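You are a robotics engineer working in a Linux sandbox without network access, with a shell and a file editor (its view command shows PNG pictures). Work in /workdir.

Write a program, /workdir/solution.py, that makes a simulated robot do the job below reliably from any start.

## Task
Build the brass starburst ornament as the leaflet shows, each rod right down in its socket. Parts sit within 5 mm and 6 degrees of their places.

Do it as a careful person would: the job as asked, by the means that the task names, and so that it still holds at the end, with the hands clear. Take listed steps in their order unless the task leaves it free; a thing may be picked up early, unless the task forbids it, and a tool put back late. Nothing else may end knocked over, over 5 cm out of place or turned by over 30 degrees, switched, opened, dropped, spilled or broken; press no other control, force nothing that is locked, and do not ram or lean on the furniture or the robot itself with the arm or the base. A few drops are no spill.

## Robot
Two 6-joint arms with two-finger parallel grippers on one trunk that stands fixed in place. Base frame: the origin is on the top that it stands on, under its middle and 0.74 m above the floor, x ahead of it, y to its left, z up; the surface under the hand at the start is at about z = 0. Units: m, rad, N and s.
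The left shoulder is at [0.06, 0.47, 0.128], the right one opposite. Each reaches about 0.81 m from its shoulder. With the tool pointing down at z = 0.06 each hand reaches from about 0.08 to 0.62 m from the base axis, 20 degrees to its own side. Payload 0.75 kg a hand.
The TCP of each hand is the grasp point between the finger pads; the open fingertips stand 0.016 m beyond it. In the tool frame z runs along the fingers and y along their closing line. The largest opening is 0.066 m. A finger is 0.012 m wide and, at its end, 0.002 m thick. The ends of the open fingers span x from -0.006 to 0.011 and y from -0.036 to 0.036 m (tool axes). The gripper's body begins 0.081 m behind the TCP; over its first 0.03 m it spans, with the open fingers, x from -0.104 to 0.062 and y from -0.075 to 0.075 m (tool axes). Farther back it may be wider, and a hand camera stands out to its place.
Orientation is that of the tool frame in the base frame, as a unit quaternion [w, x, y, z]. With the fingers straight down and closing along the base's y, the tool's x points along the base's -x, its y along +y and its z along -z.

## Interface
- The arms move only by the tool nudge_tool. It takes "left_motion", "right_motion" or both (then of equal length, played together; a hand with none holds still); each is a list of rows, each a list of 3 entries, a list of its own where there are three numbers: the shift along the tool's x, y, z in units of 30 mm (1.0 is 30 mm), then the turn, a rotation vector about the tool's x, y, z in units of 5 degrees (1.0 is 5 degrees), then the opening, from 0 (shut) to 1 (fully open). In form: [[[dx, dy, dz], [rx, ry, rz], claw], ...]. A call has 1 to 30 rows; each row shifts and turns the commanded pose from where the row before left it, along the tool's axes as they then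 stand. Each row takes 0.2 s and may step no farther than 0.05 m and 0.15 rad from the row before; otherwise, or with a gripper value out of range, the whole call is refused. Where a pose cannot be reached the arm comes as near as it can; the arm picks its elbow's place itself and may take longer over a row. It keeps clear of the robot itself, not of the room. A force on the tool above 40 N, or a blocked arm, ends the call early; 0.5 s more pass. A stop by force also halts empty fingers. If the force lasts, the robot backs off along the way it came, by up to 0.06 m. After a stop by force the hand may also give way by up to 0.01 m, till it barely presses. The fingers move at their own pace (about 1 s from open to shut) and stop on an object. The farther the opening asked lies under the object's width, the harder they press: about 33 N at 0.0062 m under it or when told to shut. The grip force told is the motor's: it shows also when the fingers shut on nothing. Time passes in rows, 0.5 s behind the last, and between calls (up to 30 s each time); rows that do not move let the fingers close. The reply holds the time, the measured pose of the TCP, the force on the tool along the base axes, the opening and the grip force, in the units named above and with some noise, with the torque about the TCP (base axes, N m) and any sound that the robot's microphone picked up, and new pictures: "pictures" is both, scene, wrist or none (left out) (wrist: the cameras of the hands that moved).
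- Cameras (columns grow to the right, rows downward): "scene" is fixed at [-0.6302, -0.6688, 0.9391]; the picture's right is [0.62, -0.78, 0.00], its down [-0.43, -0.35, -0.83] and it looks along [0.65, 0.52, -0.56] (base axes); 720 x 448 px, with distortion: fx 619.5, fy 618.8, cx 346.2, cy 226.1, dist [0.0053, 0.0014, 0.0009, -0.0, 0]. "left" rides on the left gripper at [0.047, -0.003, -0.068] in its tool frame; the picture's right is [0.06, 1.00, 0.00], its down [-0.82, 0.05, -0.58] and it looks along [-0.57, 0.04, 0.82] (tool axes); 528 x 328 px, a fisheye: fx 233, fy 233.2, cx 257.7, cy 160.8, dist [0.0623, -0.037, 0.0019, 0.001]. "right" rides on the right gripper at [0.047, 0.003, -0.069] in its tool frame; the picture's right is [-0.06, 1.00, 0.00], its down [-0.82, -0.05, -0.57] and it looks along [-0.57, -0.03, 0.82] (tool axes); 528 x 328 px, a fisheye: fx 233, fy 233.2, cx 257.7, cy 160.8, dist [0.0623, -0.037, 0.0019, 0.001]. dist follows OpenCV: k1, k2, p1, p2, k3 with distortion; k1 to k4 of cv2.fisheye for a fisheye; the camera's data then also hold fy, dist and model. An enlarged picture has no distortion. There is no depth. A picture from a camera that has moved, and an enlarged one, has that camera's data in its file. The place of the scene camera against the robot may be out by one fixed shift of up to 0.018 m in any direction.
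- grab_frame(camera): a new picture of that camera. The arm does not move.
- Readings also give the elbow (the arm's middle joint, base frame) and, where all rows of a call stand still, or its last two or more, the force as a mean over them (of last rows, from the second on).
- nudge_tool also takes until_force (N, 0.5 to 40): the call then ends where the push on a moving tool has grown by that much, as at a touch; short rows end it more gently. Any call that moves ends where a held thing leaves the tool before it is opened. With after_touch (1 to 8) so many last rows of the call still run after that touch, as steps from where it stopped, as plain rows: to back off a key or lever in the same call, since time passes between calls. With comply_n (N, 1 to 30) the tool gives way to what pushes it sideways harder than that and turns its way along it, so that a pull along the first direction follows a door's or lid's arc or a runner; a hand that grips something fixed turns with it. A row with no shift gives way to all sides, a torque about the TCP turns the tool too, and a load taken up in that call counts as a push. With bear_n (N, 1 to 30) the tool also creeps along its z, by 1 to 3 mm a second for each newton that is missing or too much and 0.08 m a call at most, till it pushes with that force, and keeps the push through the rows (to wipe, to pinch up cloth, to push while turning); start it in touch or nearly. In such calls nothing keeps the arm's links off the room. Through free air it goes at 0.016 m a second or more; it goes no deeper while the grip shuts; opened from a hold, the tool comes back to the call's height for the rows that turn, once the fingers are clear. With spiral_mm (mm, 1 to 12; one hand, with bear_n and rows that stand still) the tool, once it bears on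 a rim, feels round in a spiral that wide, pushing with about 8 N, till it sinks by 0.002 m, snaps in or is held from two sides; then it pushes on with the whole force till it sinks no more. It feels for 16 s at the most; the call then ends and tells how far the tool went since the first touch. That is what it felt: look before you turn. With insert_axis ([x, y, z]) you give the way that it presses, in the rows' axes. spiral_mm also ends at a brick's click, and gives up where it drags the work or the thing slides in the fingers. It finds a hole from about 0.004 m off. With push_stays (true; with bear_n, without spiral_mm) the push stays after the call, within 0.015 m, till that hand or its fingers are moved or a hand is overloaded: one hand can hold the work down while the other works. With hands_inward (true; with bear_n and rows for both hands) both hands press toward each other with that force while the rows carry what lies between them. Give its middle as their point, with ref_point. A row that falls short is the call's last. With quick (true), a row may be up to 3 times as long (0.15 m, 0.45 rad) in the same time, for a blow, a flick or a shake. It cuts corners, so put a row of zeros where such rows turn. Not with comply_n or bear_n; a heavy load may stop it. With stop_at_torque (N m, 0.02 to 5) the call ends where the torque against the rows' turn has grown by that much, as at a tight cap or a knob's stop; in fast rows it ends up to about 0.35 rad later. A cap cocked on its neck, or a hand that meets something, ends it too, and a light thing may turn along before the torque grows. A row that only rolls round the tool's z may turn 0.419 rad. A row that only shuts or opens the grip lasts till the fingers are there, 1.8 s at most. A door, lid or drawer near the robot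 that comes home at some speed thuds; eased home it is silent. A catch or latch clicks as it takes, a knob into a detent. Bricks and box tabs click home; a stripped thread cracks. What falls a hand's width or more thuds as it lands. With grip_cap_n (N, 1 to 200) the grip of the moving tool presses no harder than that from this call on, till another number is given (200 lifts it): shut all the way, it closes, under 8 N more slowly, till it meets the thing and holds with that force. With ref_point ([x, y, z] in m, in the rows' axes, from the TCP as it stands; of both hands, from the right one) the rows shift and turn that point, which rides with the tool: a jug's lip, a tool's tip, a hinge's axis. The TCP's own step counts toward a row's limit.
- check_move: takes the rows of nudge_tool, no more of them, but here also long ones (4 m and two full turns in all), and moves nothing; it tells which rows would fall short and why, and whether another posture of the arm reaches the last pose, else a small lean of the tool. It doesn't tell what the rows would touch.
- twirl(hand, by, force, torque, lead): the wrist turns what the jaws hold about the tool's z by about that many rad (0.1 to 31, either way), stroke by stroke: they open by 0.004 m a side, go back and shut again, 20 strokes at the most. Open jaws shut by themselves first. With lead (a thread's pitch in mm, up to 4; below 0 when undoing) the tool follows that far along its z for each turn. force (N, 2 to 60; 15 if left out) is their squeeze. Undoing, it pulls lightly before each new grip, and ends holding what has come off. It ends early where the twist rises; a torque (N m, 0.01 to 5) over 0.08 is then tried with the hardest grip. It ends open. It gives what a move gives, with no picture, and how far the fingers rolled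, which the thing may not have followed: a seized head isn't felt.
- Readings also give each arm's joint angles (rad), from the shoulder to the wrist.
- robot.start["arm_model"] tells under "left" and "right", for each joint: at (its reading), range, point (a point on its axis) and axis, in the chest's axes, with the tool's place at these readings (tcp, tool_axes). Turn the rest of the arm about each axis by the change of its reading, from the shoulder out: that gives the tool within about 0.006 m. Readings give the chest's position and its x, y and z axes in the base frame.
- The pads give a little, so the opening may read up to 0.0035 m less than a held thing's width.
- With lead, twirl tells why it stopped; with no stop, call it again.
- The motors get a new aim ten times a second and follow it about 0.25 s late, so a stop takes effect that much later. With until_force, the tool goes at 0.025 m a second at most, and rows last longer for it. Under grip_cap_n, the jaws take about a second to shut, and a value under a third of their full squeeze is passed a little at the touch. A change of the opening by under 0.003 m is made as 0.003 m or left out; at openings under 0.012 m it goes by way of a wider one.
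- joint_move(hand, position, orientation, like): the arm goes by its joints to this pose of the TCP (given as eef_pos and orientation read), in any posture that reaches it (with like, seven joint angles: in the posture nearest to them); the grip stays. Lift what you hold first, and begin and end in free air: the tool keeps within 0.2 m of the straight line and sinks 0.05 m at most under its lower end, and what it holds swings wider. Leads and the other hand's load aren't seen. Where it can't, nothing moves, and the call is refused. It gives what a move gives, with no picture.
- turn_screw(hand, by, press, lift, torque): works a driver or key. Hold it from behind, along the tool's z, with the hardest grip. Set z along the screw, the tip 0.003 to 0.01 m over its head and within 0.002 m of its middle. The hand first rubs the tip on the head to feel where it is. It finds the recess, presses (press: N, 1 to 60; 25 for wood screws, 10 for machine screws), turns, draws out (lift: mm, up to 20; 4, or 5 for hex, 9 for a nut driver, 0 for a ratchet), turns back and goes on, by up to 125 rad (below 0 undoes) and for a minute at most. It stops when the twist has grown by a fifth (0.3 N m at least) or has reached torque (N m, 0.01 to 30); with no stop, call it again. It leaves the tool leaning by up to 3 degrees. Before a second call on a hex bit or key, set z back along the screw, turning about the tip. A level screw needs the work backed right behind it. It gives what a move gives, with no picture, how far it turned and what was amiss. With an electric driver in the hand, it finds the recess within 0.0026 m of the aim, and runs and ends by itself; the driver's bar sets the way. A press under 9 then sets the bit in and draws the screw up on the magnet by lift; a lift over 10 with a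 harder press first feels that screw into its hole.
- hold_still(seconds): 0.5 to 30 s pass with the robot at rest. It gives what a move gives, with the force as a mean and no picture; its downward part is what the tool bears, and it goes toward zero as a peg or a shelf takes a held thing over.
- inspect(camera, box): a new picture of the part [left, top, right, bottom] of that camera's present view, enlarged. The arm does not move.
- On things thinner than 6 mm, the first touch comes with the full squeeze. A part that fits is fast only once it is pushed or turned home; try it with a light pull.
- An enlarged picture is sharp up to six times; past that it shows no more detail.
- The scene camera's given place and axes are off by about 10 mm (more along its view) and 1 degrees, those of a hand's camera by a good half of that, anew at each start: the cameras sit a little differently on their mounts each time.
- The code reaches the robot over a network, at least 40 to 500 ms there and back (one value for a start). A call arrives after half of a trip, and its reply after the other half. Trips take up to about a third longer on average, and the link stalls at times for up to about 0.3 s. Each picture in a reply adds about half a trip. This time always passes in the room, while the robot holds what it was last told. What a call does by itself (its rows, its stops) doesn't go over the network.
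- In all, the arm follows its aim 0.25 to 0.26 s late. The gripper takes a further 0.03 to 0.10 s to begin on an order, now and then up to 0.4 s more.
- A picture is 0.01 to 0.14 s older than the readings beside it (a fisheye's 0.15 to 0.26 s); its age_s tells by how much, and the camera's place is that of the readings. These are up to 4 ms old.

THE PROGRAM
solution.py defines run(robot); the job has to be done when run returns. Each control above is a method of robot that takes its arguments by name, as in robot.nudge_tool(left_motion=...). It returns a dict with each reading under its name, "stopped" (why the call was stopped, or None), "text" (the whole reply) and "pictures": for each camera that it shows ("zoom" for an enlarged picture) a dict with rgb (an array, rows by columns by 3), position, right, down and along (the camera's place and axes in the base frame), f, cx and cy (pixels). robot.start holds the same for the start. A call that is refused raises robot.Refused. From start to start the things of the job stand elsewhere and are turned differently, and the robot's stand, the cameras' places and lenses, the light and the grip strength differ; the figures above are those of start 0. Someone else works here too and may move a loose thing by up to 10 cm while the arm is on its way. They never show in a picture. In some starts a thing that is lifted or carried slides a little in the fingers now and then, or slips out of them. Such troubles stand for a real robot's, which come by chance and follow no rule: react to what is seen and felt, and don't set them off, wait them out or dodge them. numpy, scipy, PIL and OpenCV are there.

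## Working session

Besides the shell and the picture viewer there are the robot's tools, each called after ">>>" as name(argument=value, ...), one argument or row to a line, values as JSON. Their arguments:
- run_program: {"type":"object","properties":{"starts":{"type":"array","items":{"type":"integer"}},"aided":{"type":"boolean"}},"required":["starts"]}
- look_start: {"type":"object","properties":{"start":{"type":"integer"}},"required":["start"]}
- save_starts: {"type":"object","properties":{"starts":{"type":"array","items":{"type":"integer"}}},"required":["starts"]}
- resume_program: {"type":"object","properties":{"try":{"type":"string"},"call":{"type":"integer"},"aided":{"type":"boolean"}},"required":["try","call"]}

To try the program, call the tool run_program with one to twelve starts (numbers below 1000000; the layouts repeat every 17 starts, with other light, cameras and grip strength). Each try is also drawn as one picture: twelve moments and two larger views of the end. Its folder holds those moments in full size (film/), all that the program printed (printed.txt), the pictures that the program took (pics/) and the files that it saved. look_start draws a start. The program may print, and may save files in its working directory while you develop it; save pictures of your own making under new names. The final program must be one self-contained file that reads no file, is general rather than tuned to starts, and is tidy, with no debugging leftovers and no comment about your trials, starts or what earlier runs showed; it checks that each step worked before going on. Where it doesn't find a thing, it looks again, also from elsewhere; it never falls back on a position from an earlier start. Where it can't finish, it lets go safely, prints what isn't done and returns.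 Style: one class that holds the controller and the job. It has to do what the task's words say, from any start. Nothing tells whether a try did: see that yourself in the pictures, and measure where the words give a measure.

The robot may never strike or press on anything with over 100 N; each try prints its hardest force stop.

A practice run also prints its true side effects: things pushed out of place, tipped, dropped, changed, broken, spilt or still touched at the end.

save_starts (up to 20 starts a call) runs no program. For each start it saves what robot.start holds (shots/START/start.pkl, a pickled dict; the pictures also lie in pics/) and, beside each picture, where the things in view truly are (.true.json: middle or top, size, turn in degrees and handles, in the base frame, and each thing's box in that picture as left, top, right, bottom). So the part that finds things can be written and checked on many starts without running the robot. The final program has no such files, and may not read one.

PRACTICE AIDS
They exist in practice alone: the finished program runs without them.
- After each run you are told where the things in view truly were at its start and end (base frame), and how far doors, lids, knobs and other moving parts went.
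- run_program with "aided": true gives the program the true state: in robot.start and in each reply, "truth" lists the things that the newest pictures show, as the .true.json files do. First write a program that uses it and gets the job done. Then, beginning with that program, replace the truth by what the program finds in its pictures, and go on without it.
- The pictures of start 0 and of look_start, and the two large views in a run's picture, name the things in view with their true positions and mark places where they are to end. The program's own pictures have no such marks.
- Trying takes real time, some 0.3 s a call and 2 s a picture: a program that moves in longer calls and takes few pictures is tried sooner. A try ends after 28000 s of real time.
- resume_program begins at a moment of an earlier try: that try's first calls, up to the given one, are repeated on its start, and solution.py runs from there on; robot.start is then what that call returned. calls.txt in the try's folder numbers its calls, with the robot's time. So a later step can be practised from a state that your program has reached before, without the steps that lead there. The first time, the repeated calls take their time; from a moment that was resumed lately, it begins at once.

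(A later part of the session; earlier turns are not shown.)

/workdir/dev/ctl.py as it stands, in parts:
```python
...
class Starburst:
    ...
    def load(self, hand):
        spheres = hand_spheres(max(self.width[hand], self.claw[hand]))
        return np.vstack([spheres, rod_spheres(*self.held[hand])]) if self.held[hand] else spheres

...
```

```bash
cd /workdir/dev && cat job.py hooks.py exp2.py build.sh ed.py
```

```text
    def open_view(self, hand, blur):
        """A whole picture of the hand's camera with the edges of the open fingers and of the lens's rim taken out."""
        view, camera = self.glance(hand, blur)
        tips = project(view, apply(inv(self.mount[hand]), [finger_corners(s, self.width[hand])[1] for s in (1, -1)]))
        x, y = np.meshgrid(*map(np.arange, view["size"]))
        below = y - tips[:, 1].min() + 8
        free = (below < 0) | (abs(x - tips[:, 0].mean()) < 0.35 * np.ptp(tips[:, 0]) + 0.2 * below)
        free &= np.hypot(x - view["cx"], y - view["cy"]) < 0.93 * view["cx"]
        view["gx"][~free] = view["gy"][~free] = 0
        return view, camera

    def find_leaflet(self, hand):
        """Looks for the leaflet ahead of this hand, so that the arms can keep clear of it."""
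        self.claw[hand], views = FULL_OPENING, []
        for pitch, x in ((0.35, 0.27), (0.75, 0.27)):
            self.travel(hand, pose(frame([np.sin(pitch), 0, -np.cos(pitch)], [-1, 0, 0]), [x, 0.3 * SIDE[hand], 0.35]))
            views.append(self.open_view(hand, 2.0))
        xs, ys = np.arange(0.25, 0.65, 0.005), SIDE[hand] * np.arange(0.1, 0.6, 0.005)
        best = 0, None
        for yaw in np.radians(np.arange(-126, -53, 2)):
            T = pose(spin(2, yaw) @ spin(0, LEAFLET_LEAN))
            score = sum(sweep(view, camera, moved_edges(T, leaflet_outline()), xs, ys) for view, camera in views)
            i, j = np.unravel_index(score.argmax(), score.shape)
            best = max(best, (score[i, j], shifted(T, [xs[i], ys[j], 0])), key=lambda b: b[0])
        for view, camera in views:
            self.note("leaflet", hand, best[0], apply(best[1], [0, LEAFLET_SIZE[1] / 2, 0]), np.degrees(np.arctan2(best[1][1, 0], best[1][0, 0])), view=view, items=[(inv(camera) @ best[1], leaflet_outline())])
        if best[0] > 0.2:
            self.leaflet = best[1]

    def rod_edges(self, hand, kind, shown, others=()):
        """A rod's outline for a pose in this hand's camera, less what the fingers and other solids hide."""
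        def outline(T):
            solids = [moved_solids(inv(self.camera(hand) @ T), solid) for solid in others]
            return self.unhidden(hand, T, rod_outline(inv(T)[:3, 3], kind, shown, solids))
        return outline

    def fit_rod(self, view, outline, guess, information, reach=0):
        """Fits a rod near a guess (pose in the camera): the fit's support and the pose."""
        starts = [guess]
        if reach:
            leans = np.radians([-2.8, -1.4, 0, 1.4, 2.8])
            starts += hunt(view, outline, [shifted(guess, k * guess[:3, 3]) @ pose(turn([a, b, 0]))
                                           for k in (-0.05, 0, 0.05) for a in leans for b in leans], reach, 6)
        fits = [fit(view, outline, T, T, information, (4, 3, 2.5, 2, 1.5, 1.5))[0] for T in starts]
        return max(((support(view, T, outline(T), 40), T) for T in fits), key=lambda f: f[0])

    @staticmethod
    def standing(kind, x, y):
        return pose(frame(-UP), [x, y, ROD_FOOT + LENGTH[kind]])

    def head_kind(self, view, T, shown):
        """Tells a rod's kind from its head's colours against the block round its foot (T: its pose in the camera)."""
        centre = apply(T, UP * 0.005)
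        disc = np.vstack([ring(centre, 24) * r for r in np.linspace(0.3, 1, 5) * 0.0058])
        head = sample(view["log"], project(view, centre + disc)[None])[0]
        block = np.median(sample(view["log"], project(view, apply(T, UP * shown + ring(UP, 48) * 0.015))[None])[0], 0)
        yellow = np.median(head[:, 1] - head[:, 2]) - (block[1] - block[2])
        dark = np.percentile(head[:, 1], 15) - block[1]
        self.last_colour = np.array([yellow, dark])
        return "gold" if yellow > 0.1 else "black" if dark < -0.3 else "white"

    def spot_rods(self, hand, middle):
        """The upright rods that the hand's camera sees round a place: support, kind and pose of each."""
        view = self.zoom(hand, middle + np.array([[x, y, z] for x in (-0.08, 0.08) for y in (-0.13, 0.13) for z in (-0.04, 0.04)]), 8)
        camera, offsets, fits, shows = self.camera(hand), np.arange(-0.17, 0.17, 0.0015), [], []
        for kind, length in LENGTH.items():
            T, shown = self.standing(kind, *middle[:2]), length + ROD_FOOT - BLOCK_TOP
            outline = self.rod_edges(hand, kind, shown)
            score = sweep(view, camera, moved_edges(T, rod_outline(apply(inv(T), camera[:3, 3]), kind, shown)[::4]), offsets, offsets)
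            for i, j in peaks(score - 0.1, 15, 14):
                share, seen = self.fit_rod(view, outline, inv(camera) @ shifted(T, [offsets[i], offsets[j], 0]), doubt(0.8, 0.002))
                if share > 0.66 and self.head_kind(view, seen, shown) == kind:
                    fits.append((share, kind, self.standing(kind, *apply(camera @ seen, UP * 0.01)[:2])))
                    shows.append((seen, outline(seen)))
        self.note("spot", hand, " ".join(f"{k[0]}{s:.2f}@{T[0, 3]:.3f},{T[1, 3]:.3f},{T[2, 3]:.3f}" for s, k, T in fits), view=view, items=shows)
        return fits

    def survey(self, hand, looks):
        """Lists the rods that stand on this hand's side, from one steep look and some slanting ones."""
        self.claw[hand] = FULL_OPENING
        self.travel(hand, self.home(hand))
        middle, fits, visited = np.array([0.29, 0.33 * SIDE[hand], 0.085]), [], []
        for look in range(looks):
            if look:
                poses = self.lookouts(hand, middle, 0.22, (20, 35))
                poses = poses[abs(poses[:, 1, 1]) > 0.6]
                if not len(poses):
                    break
                eyes = (poses @ self.mount[hand])[:, :3, 3]
                novelty = np.min([np.linalg.norm(eyes - eye, axis=1) for eye in visited], 0)
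                self.travel(hand, poses[np.argmax(novelty > 0.8 * novelty.max())])
            visited.append(self.camera(hand)[:3, 3])
            fits += self.spot_rods(hand, middle)
            rods = []
            for _, kind, T in sorted(fits, key=lambda f: -f[0]):
                if all(np.linalg.norm(T[:2, 3] - other[:2, 3]) > 0.03 for _, other in rods):
                    rods.append((kind, T))
            self.stock[hand] = rods
            self.stale.discard(hand)
            if len(rods) > 2:
                middle[:2] = np.mean([T[:2, 3] for _, T in rods], 0)
        self.note("stock", hand, [k for k, _ in self.stock[hand]])

    def note(self, *words, view=None, items=()):
        pass

    # Taking a rod

    def pick(self, hand, kind, rod, grip, like):
        grasps = rod @ ROLLS @ inv(grip)
        q, spare = self.joints(hand, np.array([grasps, grasps @ pose(p=-0.045 * UP), shifted(grasps, 0.05 * UP)]))
        gap = self.clearance(hand, q, hand_spheres(NEAR_OPENING), self.obstacles(hand, [rod])).min(0)
        cost = (np.linalg.norm((q[0] - like) * [0, 0, 0, 1, 1, 0.5], axis=1) + 200 * np.maximum(0.025 - gap, 0)
                + 1000 * np.maximum(0.008 - spare.min(0), 0))
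        grasp = grasps[np.argmin(cost)]
        self.note("PICK", hand, kind, rod[:3, 3], np.degrees(np.arcsin(grip[0, 2])), gap[np.argmin(cost)], spare.min(0)[np.argmin(cost)])
        self.claw[hand] = NEAR_OPENING
        self.travel(hand, grasp @ pose(p=-0.045 * UP))
        shown = LENGTH[kind] + ROD_FOOT - BLOCK_TOP
        outline, seen = self.rod_edges(hand, kind, shown), rod
        for back, reach in ((0.012, 170), (0, 20)):
            view = self.zoom(hand, apply(seen, np.outer([0, shown], UP)), 42 if back else 28)
            score, T = self.fit_rod(view, outline, inv(self.camera(hand)) @ seen, doubt(1.2, 0.004), reach)
            self.note("pick", score, ((self.camera(hand) @ T)[:3, 3] - seen[:3, 3]) * 1000, np.degrees((self.camera(hand) @ T)[:2, 2]), self.head_kind(view, T, shown), self.last_colour, view=view, items=[(T, outline(T))])
            seen = self.camera(hand) @ T
            if score < 0.5 or abs(seen[2, 3] - ROD_FOOT - LENGTH[kind]) > 0.012:
                self.stale.add(hand)
                raise Trouble("the rod is not where it was")
            grasp = pose(frame(seen[:3, 2], (grasp @ grip)[:3, 0]), seen[:3, 3]) @ inv(grip)
            self.glide(hand, grasp @ pose(p=-back * UP))
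        self.note("left", self.settle(hand, grasp, GRIP_POINT, 0.0007) * 1000)
        self.set_claw(hand, 0.0)
        if not 0.01 < self.width[hand] < 0.017:
            raise Trouble("the fingers missed the rod's head")
        self.held[hand] = inv(self.tool(hand)) @ seen, kind
        self.stock[hand] = [entry for entry in self.stock[hand] if entry[1] is not rod]
        self.glide(hand, shifted(self.tool(hand), -0.05 * seen[:3, 2]), 0.005)

    def see_held(self, hand, swing):
        """Measures how the rod lies in the fingers, allowing for a swing of so many degrees: the fit's worth, the grip."""
        (before, kind), mount = self.held[hand], self.mount[hand]
        length = LENGTH[kind]
        extremes = swung(before, np.radians([-swing, 0, swing]))
        view = self.zoom(hand, apply(self.tool(hand), [apply(T, UP * s) for T in extremes for s in (0, length)]), 22)
        whole = self.rod_edges(hand, kind, length)

        def upper(T, share=0.6):
            E = whole(T)
            return E[E[:, 2] <= max(share * length, HEAD_LENGTH)]

        _, T = self.fit_rod(view, upper, inv(mount) @ before, doubt(2, 0.002), 60 if swing > 10 else 0)
        fits = [(0, inv(mount) @ before, 0)]
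        for clearness, grip in likely_tips(view, mount, mount @ T, length):
            T, _ = fit(view, whole, inv(mount) @ grip, inv(mount) @ grip, doubt(1, 0.0015), (3, 2, 1.5, 1.5, 1.5))
            fits.append((support(view, T, upper(T, 0)) + 0.4 * min(clearness / 3, 1), T, clearness))
        fits.sort(key=lambda f: -f[0])
        score, T, clearness = fits[0]
        grip = mount @ T
        self.note("held", score, clearness, apply(grip, UP * 0.011) * 1000, np.degrees(np.arcsin(grip[:2, 2])), "tipmove", (apply(grip, UP * length) - apply(before, UP * length)) * 1000, self.width[hand], view=view, items=[(T, whole(T))])
        return score, grip

    def confirm_held(self, hand):
        """Checks that the rod has not slid since it was measured, and takes in its sideways lean."""
        (grip, kind), mount = self.held[hand], self.mount[hand]
        view = self.zoom(hand, apply(self.tool(hand) @ grip, np.outer([0, LENGTH[kind]], UP)), 22)
        whole = self.rod_edges(hand, kind, LENGTH[kind])

        def outline(T):
            E = whole(T)
            return E[E[:, 2] < LENGTH[kind] - 0.004]

        T = inv(mount) @ grip
        lean = np.r_[T[:3, :3] @ frame(UP, grip[0, :3])[:, 0], 0, 0, 0]
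        information = np.linalg.inv(np.linalg.inv(doubt(0.03, 0.0001)) + np.outer(lean, lean) * 0.02 ** 2)
        T, _ = fit(view, outline, T, T, information, (4, 3, 2, 1.5, 1.5))
        E = outline(T)
        score = support(view, T, E[E[:, 2] <= HEAD_LENGTH])
        tips = [(round(float(c), 1), round(float(np.degrees(np.arcsin(g[0, 2]) - np.arcsin(grip[0, 2]))), 2)) for c, g in likely_tips(view, mount, mount @ T, LENGTH[kind])]
        self.note("confirm", score, tips, (apply(mount @ T, UP * LENGTH[kind]) - apply(grip, UP * LENGTH[kind])) * 1000, view=view, items=[(T, E)])
        self.held[hand] = mount @ T, kind
        return score > 0.3 and any(abs(d) < 0.4 for _, d in tips)

    # Setting a rod

    def approach(self, hand, socket, grip, filled):
        """The best way to bring a rod to a socket with this grip: its cost, and the tool's pose over the socket."""
        S = self.stand()
        obstacles = np.vstack([self.obstacles(hand, arms=False)]
                              + [rod_capsules(S @ seated(i), KINDS[i]) for i in filled - self.filled])
        solids = np.vstack([STAND_SOLID[-1:]] + [rod_solid(seated(i), KINDS[i], 0.002) for i in filled])
        mouth = np.outer(MOUTH + np.linspace(-0.005, 0.015, 5), AXES[socket])
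        down = S @ seated(socket) @ ROLLS @ inv(grip)
        hover = shifted(down, S[:3, :3] @ AXES[socket] * (MOUTH + HOVER - SEAT))
        q, spare = self.joints(hand, np.array([down, hover]))
        gap = self.clearance(hand, q, hand_spheres(NEAR_OPENING), obstacles).min(0)
        eyes = apply(inv(S), (hover @ self.mount[hand])[:, :3, 3])
        hidden = np.array([ray_hits(mouth, eye, solids).any(1).mean() for eye in eyes])
        cost = (steep(0.016 - spare.min(0)) + steep(0.016 - gap) + 2 * hidden + 0.05 * (q[1][:, [3, 5]] ** 2).sum(1))
        best = np.argmin(cost)
        self.last = spare.min(0)[best], gap[best], q[1][best]
        return cost[best], hover[best]

    def choose(self, kind):
        """Shares the ring's empty sockets out between the arms; gives the next hand, socket and approach."""
        ring_and_before = {i for i in range(len(KINDS)) if LENGTH[KINDS[i]] >= LENGTH[kind]}
        empty = sorted(ring_and_before - self.filled)
        hands = [hand for hand in SIDE for other, _ in self.stock[hand] if other == kind]
        if not hands:
            raise Trouble(f"no {kind} rod is in sight")
        ways = {(hand, i): self.approach(hand, i, [grip_of(a) for a in SLANTS], ring_and_before - {i}) for hand in set(hands) for i in empty}
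        costs = np.array([[ways[hand, i][0] for i in empty] for hand in hands])
        pairs = [(hands[row], empty[column]) for row, column in zip(*linear_sum_assignment(costs))]
        hand, socket = max(pairs, key=lambda pair: (pair[0] == self.working, ways[pair][0]))
        return hand, socket, self.approach(hand, socket, [grip_of(a) for a in SLANTS], self.filled)

    def gate(self, hand, hover, axis):
        """A roomy pose near the hover pose that shows the whole hub, and the rod's tip clear of it."""
        S, (grip, kind), n = self.stand(), self.held[hand], 1500
        poses = np.tile(hover, (n, 1, 1))
        poses[:, :3, :3] = turn(self.random.normal(size=(n, 3)) * self.random.uniform(0, 0.4, (n, 1))) @ hover[:3, :3]
        poses[:, :3, 3] += 0.02 * (axis + UP) + 0.04 * self.random.normal(size=(n, 3))
        q, spare = self.joints(hand, poses)
        gap = self.clearance(hand, q, self.load(hand), self.obstacles(hand))
        cameras = poses @ self.mount[hand]
        hub = np.einsum("nij,ni->nj", cameras[:, :3, :3], S[:3, 3] - cameras[:, :3, 3])
        px = project(self.lens[hand], hub)
        sight = unit(apply(inv(self.mount[hand]) @ grip, UP * LENGTH[kind]))
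        cost = (np.linalg.norm((q - self.joints(hand, hover)[0]) * [2, 2, 2, 1, 1, 0.5], axis=1)
                + 1000 * np.maximum(0.004 - spare, 0) + 150 * np.maximum(0.03 - gap, 0)
                + 0.05 * np.maximum(abs(px - [self.lens[hand]["cx"], 75]) - [130, 35], 0).sum(1)
                + 50 * np.maximum(0.05 - np.linalg.norm(np.cross(hub, sight), axis=1), 0))
        best = np.argmin(cost)
        self.note("gate", cost[best], spare[best], gap[best], px[best], np.linalg.norm(np.cross(hub[best], sight)))
        return poses[best]

    def feed(self, hand, hole, depth):
        """Brings the held rod's tip into a hole (origin in its mouth, z outward) and down to its floor."""
        grip, kind = self.held[hand]
        axis, tip = hole[:3, 2], apply(grip, UP * LENGTH[kind])
        flush = pose(frame(-axis, (self.tool(hand) @ grip)[:3, 0]), hole[:3, 3] + axis * LENGTH[kind]) @ inv(grip)

        def where():
            x, y, z = apply(inv(hole) @ self.tool(hand), tip)
            self.trace.append(np.round(np.array([x, y, z]) * 1000, 1).tolist())
            return np.hypot(x, y), z

        self.trace = []
        self.settle(hand, shifted(flush, axis * 0.006), tip, 0.0015, grip[:3, 2])
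        where()
        self.settle(hand, shifted(flush, axis * 0.003), tip, 0.0006, grip[:3, 2], 14)
        where()
        for goal in (-0.004, -0.006):
            self.glide(hand, shifted(flush, axis * goal), 0.002)
            aside, height = where()
            if height < -0.003 or aside > 0.0025:
                break
        if height < -0.003 and aside < 0.0025:
            for goal in (-depth / 2, 0.004 - depth, -0.002 - depth, -0.0035 - depth, -0.005 - depth):
                self.glide(hand, shifted(flush, axis * goal), 0.003)
                aside, height = where()
                if goal < -depth and height < 0.0012 - depth or aside > 0.004:
                    break
        self.note("feed", *self.trace, self.force[hand] @ axis)
        if height < 0.003 - depth:
            return True
        self.glide(hand, shifted(self.tool(hand), axis * (HOVER - height)), 0.004)
        return False

    def insert(self, hand, socket):
        kind = KINDS[socket]
        for attempt in range(5):
            cost, _, hover, spare, gap, _ = self.approach(hand, socket, [self.held[hand][0]], self.filled)
            self.note("INSERT", hand, socket, cost, spare, gap)
            axis = self.stand()[:3, :3] @ AXES[socket]
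            self.travel(hand, self.gate(hand, hover, axis))
            if self.see_stand(hand) is None:
                self.stand_known = False
                raise Trouble("the stand is not where it was")
            score, grip = self.see_held(hand, 8)
            if score < 0.9:
                score, grip = max((score, grip), self.see_held(hand, 30), key=lambda f: f[0])
            self.held[hand] = grip, kind
            self.travel(hand, self.approach(hand, socket, [grip], self.filled)[2])
            S = self.see_stand(hand)
            S = self.stand() if S is None else S
            if not self.confirm_held(hand):
                continue
            hole = S @ pose(frame(AXES[socket]), AXES[socket] * MOUTH)
            if self.feed(hand, hole, MOUTH - SEAT):
                break
        else:
            raise Trouble("the rod would not go in")
        grip = self.held[hand][0]
        view = self.zoom(hand, apply(self.tool(hand) @ grip, np.outer([0, LENGTH[kind]], UP)), 22)
        self.note("entry", [(round(float(c), 1), round(float(np.degrees(np.arcsin(g[0, 2]) - np.arcsin(grip[0, 2]))), 2)) for c, g in likely_tips(view, self.mount[hand], grip, LENGTH[kind] - 0.0215)], view=view, items=[(inv(self.camera(hand)) @ S, self.stand_edges(hand, self.filled)(inv(self.camera(hand)) @ S))])
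        self.set_claw(hand, NEAR_OPENING)
        self.held[hand] = None
        self.filled.add(socket)
        self.glide(hand, shifted(self.tool(hand), hole[:3, 2] * 0.032))
        rod = S @ seated(socket)
        shown = LENGTH[kind] + SEAT - MOUTH
        view = self.zoom(hand, apply(rod, np.outer([0, shown], UP)), 28)
        outline = self.rod_edges(hand, kind, shown)
        score, T = self.fit_rod(view, outline, inv(self.camera(hand)) @ rod, doubt(1.5, 0.003), 40)
        self.note("seated", score, (inv(rod) @ self.camera(hand) @ T)[:3, 3] * 1000, view=view, items=[(T, outline(T))])

    # The job

    def prepare(self):
        for hand in SIDE:
            T = self.home(hand)
            x, y, z, w = Rotation.from_matrix(T[:3, :3]).as_quat()
            self.read(self.robot.joint_move(hand=hand, position=T[:3, 3].tolist(), orientation=[w, x, y, z],
                                            like=np.insert(backward(hand, T)[0], 2, 0).tolist()))
            self.command[hand] = T
        for hand in SIDE:
            self.calibrate_camera(hand)
        self.find_stand("left")
        for hand in SIDE:
            self.calibrate_arm(hand)
            if hand == "left":
                self.find_leaflet(hand)
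            self.survey(hand, 2)
            self.travel(hand, self.home(hand))
        self.note("state", self.state * 1000)

    def step(self, kind):
        hand = self.working
        if self.held[hand] and self.width[hand] < 0.004:
            self.held[hand] = None
            self.note("LOST", view=self.glance("scene")[0])
            raise SystemError("lost rod")
        if not self.stand_known:
            self.travel(hand, self.home(hand))
            idle = "left" if hand == "right" else "right"
            self.find_stand(idle)
            self.travel(idle, self.home(idle))
        elif hand in self.stale:
            self.survey(hand, 2)
        elif self.held[hand]:
            empty = [i for i in range(len(KINDS)) if KINDS[i] == kind and i not in self.filled]
            self.insert(hand, self.target if self.target in empty else empty[0])
        else:
            hand, self.target, (_, grip, hover, *_) = self.choose(kind)
            if hand != self.working:
                self.travel(self.working, self.home(self.working))
                self.working = hand
            rod = next(T for other, T in self.stock[hand] if other == kind)
            self.pick(hand, kind, rod, grip, self.joints(hand, hover)[0])
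            self.held[hand] = self.see_held(hand, 6)[1], kind

    def build(self):
        self.working, self.stale, troubles = "left", set(), 0
        self.prepare()
        for kind in LENGTH:
            while any(KINDS[i] == kind for i in set(range(len(KINDS))) - self.filled):
                try:
                    self.step(kind)
                except Trouble as trouble:
                    self.note("TROUBLE", trouble)
                    troubles += 1
                    if troubles > 4:
                        raise
        self.travel(self.working, self.home(self.working))

import sys, pickle, time, traceback
np.set_printoptions(precision=2, suppress=True, linewidth=220)
_view_of = view_of
def view_of(picture, *a):
    v = _view_of(picture, *a); v['pic'] = picture; return v

class Dev(Starburst):
    def __init__(self, robot):
        self.log = []; self.moves = []; self.n = 0; self.file = open('notes.txt', 'w'); self.t0 = time.time()
        super().__init__(robot)
    def read(self, reply):
        self.now = reply.get('time_s'); self.truth = reply.get('truth')
        if 'sound' in reply.get('text', '') or 'hear' in reply.get('text', ''): self.note('SOUND', [l for l in reply['text'].split('\n') if 'sound' in l or 'hear' in l])
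        if reply.get('stopped'): self.note('STOPPED', reply['stopped'])
        return super().read(reply)
    def note(self, *words, view=None, items=()):
        tag = ''
        if view is not None:
            self.n += 1; tag = f'#{self.n}'
            im = np.ascontiguousarray(view['pic']['rgb'][:, :, ::-1]).copy()
            for T, E in items:
                if len(E):
                    for q in trace(view, T, E)[1]: cv2.circle(im, tuple(int(c) for c in np.round(np.clip(q, -9, 999))), 0, (0, 255, 0), -1)
            cv2.putText(im, f'{tag} {words[0]}', (4, 16), 0, .55, (0, 0, 255), 1, 16)
            cv2.imwrite(f'o{self.n:03d}.jpg', im, [1, 93])
            self.log.append(dict(n=self.n, words=words, pic={k: (v if k != 'rgb' else cv2.imencode('.png', v)[1]) for k, v in view['pic'].items()}, items=[T for T, E in items], **self.snapshot()))
        print(f'{self.now:.0f}', tag, *[round(float(w), 4 if abs(w) < .1 else 2) if isinstance(w, (float, np.floating)) else w for w in words], file=self.file, flush=True)
    def play(self, hand, poses, **o):
        q0 = self.q[hand].copy(); r = super().play(hand, poses, **o)
        self.moves.append((self.now, hand, q0, backward(hand, np.array(poses))[0], self.q[hand].copy(), self.force[hand], self.trim[hand].copy(), bool(self.held[hand]), sys._getframe(2).f_code.co_name)); return r
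    def snapshot(self):
        return pickle.loads(pickle.dumps({k: v for k, v in self.__dict__.items() if k in ('q', 'width', 'force', 'command', 'trim', 'claw', 'mount', 'state', 'covariance', 'stand_known', 'leaflet', 'stock', 'held', 'filled', 'loose')}))
    def save(self):
        pickle.dump(self.log, open('log.pkl', 'wb')); pickle.dump(self.moves, open('moves.pkl', 'wb')); print('real', round(time.time() - self.t0), 'cpu', round(time.process_time()))

def run(robot):
    job = Dev(robot)
    try: experiment(job)
    except Exception: print(traceback.format_exc(),file=job.file,flush=True); print(traceback.format_exc()[-100:])
    job.save()
def experiment(s): s.build()
cd /workdir/dev; cat vis.py kin.py models.py plan.py ctl.py job.py hooks.py $1 > ../solution.py; python3 -m py_compile ../solution.py
def edit(name,*pairs):
    s=open(name).read()
    for p in pairs:
        if len(p)==2:
            assert p[0] in s,p[0]; s=s.replace(p[0],p[1])
        else:
            i=s.index(p[0]); j=s.index(p[1],i) if p[1] else len(s); s=s[:i]+p[2]+s[j:]
    open(name,'w').write(s)
```

```bash
cd /workdir && ls . runs 2>/dev/null | head -80; cat dev/ld.py dev/sheet.py dev/sm.py dev/plantest.py; diff dev/old/ctl.py dev/ctl.py | head -120
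```

```text
.:
__pycache__
dev
pics
runs
shots
solution.py
start0

runs:
002_start1
003_start4
004_start4
005_start0
005_start13
005_start2
005_start8
006_start3
006_start9
007_start9
008_start9
009_start9
010_start4
010_start9
011_start11
011_start4
011_start6
011_start9
012_start1
012_start10
012_start12
012_start14
012_start15
012_start16
012_start5
012_start7
import pickle,json,glob,itertools,time,sys
exec(''.join(open('/workdir/dev/'+f).read() for f in('vis.py','kin.py','models.py','plan.py','ctl.py','job.py')))
np.set_printoptions(precision=2,suppress=True,linewidth=220)
class R_: pass
def load(run):
    d=glob.glob('/workdir/runs/'+run+'*')[0]; L=pickle.load(open(d+'/log.pkl','rb')); n=int(d.split('start')[1])%17
    r=R_(); r.start=pickle.load(open(f'/workdir/shots/{n}/start.pkl','rb')); s=Starburst(r)
    return s,{e['n']:e for e in L}
def restore(s,e):
    s.__dict__.update(pickle.loads(pickle.dumps({k:v for k,v in e.items() if k not in('n','words','pic','items')})))
    p=dict(e['pic']); p['rgb']=cv2.imdecode(p['rgb'],1); v=view_of(p); v['pic']=p; return v
def show(v,items,k=1):
    im=cv2.resize(v['pic']['rgb'][:,:,::-1],None,fx=k,fy=k,interpolation=cv2.INTER_CUBIC)
    for T,E in items:
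        for q in trace(v,T,E)[1]: cv2.circle(im,tuple(np.round(q*k+(k-1)/2).astype(int)),1 if k>1 else 0,(0,255,0),-1)
    return im
def grid(ims,cols,path='/workdir/dev/v.png',k=1):
    ims=[cv2.resize(i,ims[0].shape[1::-1]) for i in ims]
    while len(ims)%cols: ims.append(ims[0]*0)
    cv2.imwrite(path,cv2.resize(np.vstack([np.hstack(ims[i:i+cols]) for i in range(0,len(ims),cols)]),None,fx=k,fy=k,interpolation=cv2.INTER_AREA))
import sys,cv2,numpy as np,glob
d=glob.glob('/workdir/runs/'+sys.argv[1]+'*')[0]
ns=[]
for a in sys.argv[2].split(','):
    if '-' in a: x,y=map(int,a.split('-')); ns+=list(range(x,y+1))
    else: ns.append(int(a))
cols=int(sys.argv[3]) if len(sys.argv)>3 else 3
k=float(sys.argv[4]) if len(sys.argv)>4 else 1
ims=[cv2.imread(f'{d}/o{n:03d}.jpg') for n in ns]; ims=[i for i in ims if i is not None]
ims=[cv2.copyMakeBorder(cv2.resize(i,(528,int(i.shape[0]*528/i.shape[1]))),0,528-int(i.shape[0]*528/i.shape[1]),0,0,0) for i in ims]
while len(ims)%cols: ims.append(ims[0]*0)
cv2.imwrite('/workdir/dev/v.png',cv2.resize(np.vstack([np.hstack(ims[i:i+cols]) for i in range(0,len(ims),cols)]),None,fx=k,fy=k,interpolation=cv2.INTER_AREA))
import sys,glob,re,numpy as np
np.set_printoptions(precision=2,suppress=True,linewidth=220)
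for d in sorted(sum([glob.glob('/workdir/runs/'+a+'*') for a in sys.argv[1:]],[])):
    L=open(d+'/notes.txt').read().split('\n'); print('==',d.split('/')[-1])
    def col(key,k=0): return [float(re.findall(r'-?\d+\.?\d*',l.split(key)[1])[k]) for l in L if re.match(r'\d+ (#\d+)?'+key,l)]
    o=''
    for key,ks in((' pick',[0]),(' held',[0]),(' confirm',[0]),(' seated',[0]),(' stand',[0])):
        for k in ks:
            c=col(key,k)
            if c: o+=f'{key} n{len(c)} min{min(c):.2f} med{np.median(c):.2f};'
    print(o)
    F=[eval('['+l.split('feed')[1].rsplit(']',1)[0].replace('] [','],[')+']]') for l in L if ' feed ' in l]
    print(' feed end',[f[-1][2] for f in F],'force',[round(float(l.split()[-1])) for l in L if ' feed ' in l])
    print(' seated z',col(' seated',3))
    for l in L:
        if re.search('TROUBLE|STOPPED|SOUND|LOST|Error|leaflet|stock',l): print(' ',l[:170])
exec(open('/workdir/dev/ld.py').read())
for n in range(17):
    r=R_(); r.start=pickle.load(open(f'../shots/{n}/start.pkl','rb'))
    th={}
    for f in glob.glob(f'../shots/{n}/**/*.true.json',recursive=True):
        for t in json.load(open(f))['things']: th[t['name']]=t
    s=Starburst(r); st=th['starburst stand']; s.state[24:]=*st['centre'][:2],np.radians(st['yaw']); s.stand_known=True
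    out=f'{n} {st["centre"][:2]} '
    for kind in LENGTH:
        ids=[i for i in range(13) if KINDS[i]==kind]; filled=set(range(ids[-1]+1))
        def way(h,i,a):
            c=s.approach(h,i,grip_of(a),filled-{i})[0]; return (c+min((a/18)**2,2.5+abs(a)/30),a,*s.last)
        o={(h,i):min((way(h,i,a) for a in SLANTS[kind] if len(sys.argv)<2 or a<0),key=lambda w:w[0]) for h in SIDE for i in ids}
        best=min(itertools.combinations(ids,(len(ids)+1)//2),key=lambda L:sum(o['left' if i in L else 'right',i][0] for i in ids))
        ch=[o['left' if i in best else 'right',i] for i in ids]
        out+=' | '+' '.join(f'{c[1]}' for c in ch)+f' sp{min(c[2] for c in ch)*1e3:.0f} gap{min(c[3] for c in ch)*1e3:.0f}'
    print(out)
10a11
>     TRIM = np.array([12, 20, 24, 12, 12, 12]) * 1e-3
26,27c27,28
<         self.leaflet = None
<         self.stock = {hand: [] for hand in SIDE}
---
>         self.boxes = {}
>         self.stock = []
92c93
<         """Sends the commanded poses as rows. Tells whether they ran to their end."""
---
>         """Sends the commanded poses as rows."""
104d104
<                 self.stopped = reply["stopped"]
106c106
<                 return False
---
>                 raise Trouble(reply["stopped"])
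108d107
<         return True
123c122
<         return self.play(hand, forward(hand, np.array(aims + aims[-1:] * rest)), **options)
---
>         self.play(hand, forward(hand, np.array(aims + aims[-1:] * rest)), **options)
127c126
<         return self.follow(hand, self.joints(hand, between(self.tool(hand), T, step))[0], **options)
---
>         self.follow(hand, self.joints(hand, between(self.tool(hand), T, step))[0], **options)
141c140
<             self.trim[hand] = np.clip(self.trim[hand] + 0.5 * (goal - self.q[hand]), -0.012, 0.012)
---
>             self.trim[hand] = np.clip(self.trim[hand] + 0.5 * (goal - self.q[hand]), -self.TRIM, self.TRIM)
149c148
<     def obstacles(self, hand, ignore=(), arms=True):
---
>     def obstacles(self, hand, ignore=None, arms=True):
163,164c162
<         parts += [rod_capsules(T, kind) for rods in self.stock.values() for kind, T in rods
<                   if not any(T is skipped for skipped in ignore)]
---
>         parts += [rod_capsules(rod.pose, rod.kind) for rod in self.stock if rod is not ignore]
167,168c165,166
<     def clearance(self, hand, q, spheres, obstacles, floor=BLOCK_TOP):
<         """Smallest gap to the surroundings for each posture, with these spheres riding on the tool."""
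---
>     def clearance(self, hand, q, spheres, obstacles, low=False):
>         """Smallest gap to the surroundings for each posture; when low, the fingers may come down to the table."""
176,182c174,178
<         gap = np.minimum(gaps(centres, radii, obstacles), centres[..., 2] - radii - floor)
<         if self.leaflet is not None:
<             half = np.r_[LEAFLET_SIZE / 2, 0.1]
<             out = abs(apply(inv(self.leaflet), centres) - [0, half[1], -half[2]]) - half
<             board = np.linalg.norm(np.maximum(out, 0), axis=-1) + np.minimum(out.max(-1), 0)
<             gap = np.minimum(gap, board - radii - 0.01)
<         return gap.min(-1)
---
>         gap = np.minimum(centres - ROOM_LOW, ROOM_HIGH - centres).min(-1) - radii
>         gap[..., :len(spheres)] += 0.03 * (low & (spheres[:, 2] > -0.06))
>         for place, half in self.boxes.values():
>             gap = np.minimum(gap, box_gaps(centres, radii, place, half))
>         return np.minimum(gap, gaps(centres, radii, obstacles)).min(-1)
188c184
<     def travel(self, hand, T, floor=BLOCK_TOP):
---
>     def travel(self, hand, T):
195c191
<         ends = self.clearance(hand, np.array([start, goal]), spheres, obstacles, floor)
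---
>         ends = self.clearance(hand, np.array([start, goal]), spheres, obstacles)
208c204
<             return max((wanted - self.clearance(hand, path, spheres, obstacles, floor)).max(), 0), len(path) * 0.01
---
>             return max((wanted - self.clearance(hand, path, spheres, obstacles)).max(), 0), len(path) * 0.01
230,231c226
<         if not self.follow(hand, route(best[2], 0.025), rest=1):
<             raise Trouble("the arm was stopped on its way: " + self.stopped)
---
>         self.follow(hand, route(best[2], 0.025), rest=1)
303c298
<             results.append((support(view, T, outline(T), 100), T, H))
---
>             results.append((support(view, T, outline(T), 70), T, H))
308c303
<     def see_stand(self, hand, view=None):
---
>     def see_stand(self, hand, margin=6, reach=110):
311,313c306,308
<         view = view or self.zoom_on_hub(hand, S)
<         score, T, H = self.match_stand(hand, view, [S], 0, doubt(1, 0.003))
<         if score < 0.62:
---
>         view = self.zoom_on_hub(hand, S, margin)
>         score, T, H = self.match_stand(hand, view, [S], 0, doubt(1, 0.003) if reach else doubt(0.6, 0.002))
>         if score < 0.62 and reach:
316c311
<             score, T, H = max((score, T, H), self.match_stand(hand, view, guesses, 110, doubt(3, 0.012)), key=lambda r: r[0])
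---
>             score, T, H = max((score, T, H), self.match_stand(hand, view, guesses, reach, doubt(3, 0.012)), key=lambda r: r[0])
382c377
<             self.see_stand(hand, self.zoom_on_hub(hand, self.stand(), 10 if visited else 25))
---
>             self.see_stand(hand, 10 if visited else 25)
```

View /workdir/start0/pics/000_scene.png

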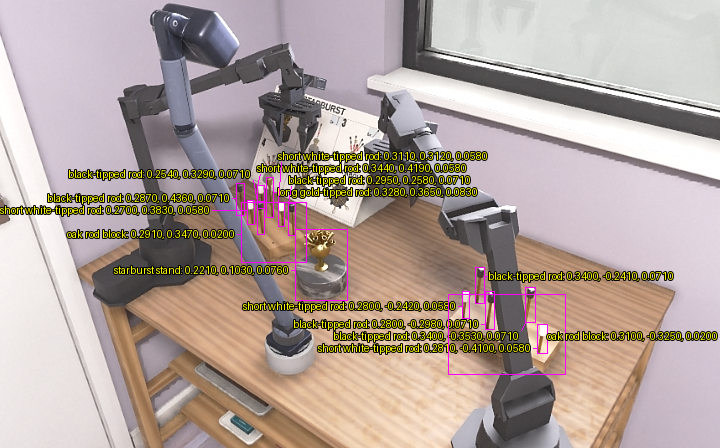

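```bash
cd /workdir/dev && cat > t.py <<'E'
import json,glob
for n in range(17):
    th={}
    for f in glob.glob(f'../shots/{n}/**/*.true.json',recursive=True):
        for t in json.load(open(f))['things']: th.setdefault((t['name'],tuple(round(x,2) for x in t['centre'][:2])),t)
    print(n,'; '.join(f"{k[0][:9]} {t['centre'][0]:.3f},{t['centre'][1]:.3f} y{t.get('yaw')}" for k,t in sorted(th.items()) if 'tipped' not in k[0]))
E
python3 t.py; tail -25 ../runs/012_start7/notes.txt | cut -c1-220; ls ../runs/012_start7 | head -30; ls ../runs/012_start7/film
```

```text
0 oak rod b 0.291,0.347 y-107.0; oak rod b 0.310,-0.325 y-90.0; starburst 0.221,0.103 y-165.0
1 oak rod b 0.336,-0.317 y-105.0; oak rod b 0.360,0.328 y-99.0; starburst 0.227,0.057 y-147.0
2 oak rod b 0.240,0.329 y-85.0; oak rod b 0.253,-0.348 y-102.0; starburst 0.476,0.362 y-101.0; starburst 0.173,0.061 y-97.0
3 oak rod b 0.295,0.326 y-81.0; oak rod b 0.307,-0.316 y-84.0; starburst 0.266,-0.022 y-132.0
4 oak rod b 0.309,-0.338 y-103.0; oak rod b 0.309,0.336 y-81.0; starburst 0.280,0.086 y131.0
5 oak rod b 0.316,-0.392 y-90.0; oak rod b 0.337,0.287 y-95.0; starburst 0.267,-0.055 y58.0
6 oak rod b 0.295,0.343 y-85.0; starburst 0.527,0.397 y-88.0; starburst 0.274,0.080 y-159.0
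7 oak rod b 0.278,-0.306 y-91.0; oak rod b 0.316,0.338 y-93.0; starburst 0.163,-0.003 y-44.0
8 oak rod b 0.274,0.317 y-88.0; starburst 0.470,0.394 y-93.0; starburst 0.220,0.094 y-132.0
9 oak rod b 0.281,-0.331 y-103.0; oak rod b 0.320,0.336 y-88.0; starburst 0.199,0.012 y110.0
10 oak rod b 0.367,0.338 y-88.0; starburst 0.570,0.399 y-85.0; starburst 0.257,0.084 y76.0
11 oak rod b 0.208,0.331 y-98.0; starburst 0.434,0.367 y-88.0; starburst 0.131,0.044 y4.0
12 oak rod b 0.284,0.330 y-96.0; oak rod b 0.317,-0.309 y-96.0; starburst 0.279,0.096 y-98.0
13 oak rod b 0.293,0.342 y-113.0; starburst 0.560,0.400 y-87.0; starburst 0.284,0.097 y-133.0
14 oak rod b 0.291,0.335 y-95.0; oak rod b 0.316,-0.311 y-86.0; starburst 0.268,-0.011 y-111.0
15 oak rod b 0.354,0.294 y-91.0; oak rod b 0.363,-0.379 y-96.0; starburst 0.302,0.040 y140.0
16 oak rod b 0.266,-0.315 y-93.0; oak rod b 0.305,0.332 y-82.0; starburst 0.295,0.102 y170.0
285  PICK left black [0.34 0.25 0.13] 0.0 0.0289 0.0746
292 #34 pick 0.86 [-1.27  1.49 -1.8 ] [-0.47 -0.04] black [-0.18 -1.  ]
295 #35 pick 0.85 [-0.42  0.05  1.19] [-0.48 -0.11] black [-0.17 -1.2 ]
300  left 0.56
305 #36 held 1.11 20.24 [3.23 0.02 5.93] [-0.81  0.32] tipmove [-1.73 -0.03  0.6 ] 0.0133
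305  INSERT left 2 0.0246 0.0861 0.0363
305  gate 0.15 0.0808 0.0343 [310.24  56.27] 0.0523
310  SOUND ['heard: thud']
310  STOPPED stopped in row 13 (left hand): the held thing left the tool; the commanded pose is now the measured one
310  TROUBLE the arm was stopped on its way: stopped in row 13 (left hand): the held thing left the tool; the commanded pose is now the measured one
310 #37 LOST
Traceback (most recent call last):
  File "solution.py", line 1224, in run
    try: experiment(job)
         ~~~~~~~~~~^^^^^
  File "solution.py", line 1227, in experiment
    def experiment(s): s.build()
                       ~~~~~~~^^
  File "solution.py", line 1179, in build
    self.step(kind)
    ~~~~~~~~~^^^^^^
  File "solution.py", line 1153, in step
    raise SystemError("lost rod")
SystemError: lost rod

calls.txt
film
film.png
log.pkl
moves.pkl
notes.txt
o001.jpg
o002.jpg
o003.jpg
o004.jpg
o005.jpg
o006.jpg
o007.jpg
o008.jpg
o009.jpg
o010.jpg
o011.jpg
o012.jpg
o013.jpg
o014.jpg
o015.jpg
o016.jpg
o017.jpg
o018.jpg
o019.jpg
o020.jpg
o021.jpg
o022.jpg
o023.jpg
o024.jpg
00_0s.png
01_14s.png
02_38s.png
03_53s.png
04_88s.png
05_117s.png
06_139s.png
07_173s.png
08_209s.png
09_232s.png
10_278s.png
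11_311s.png
```

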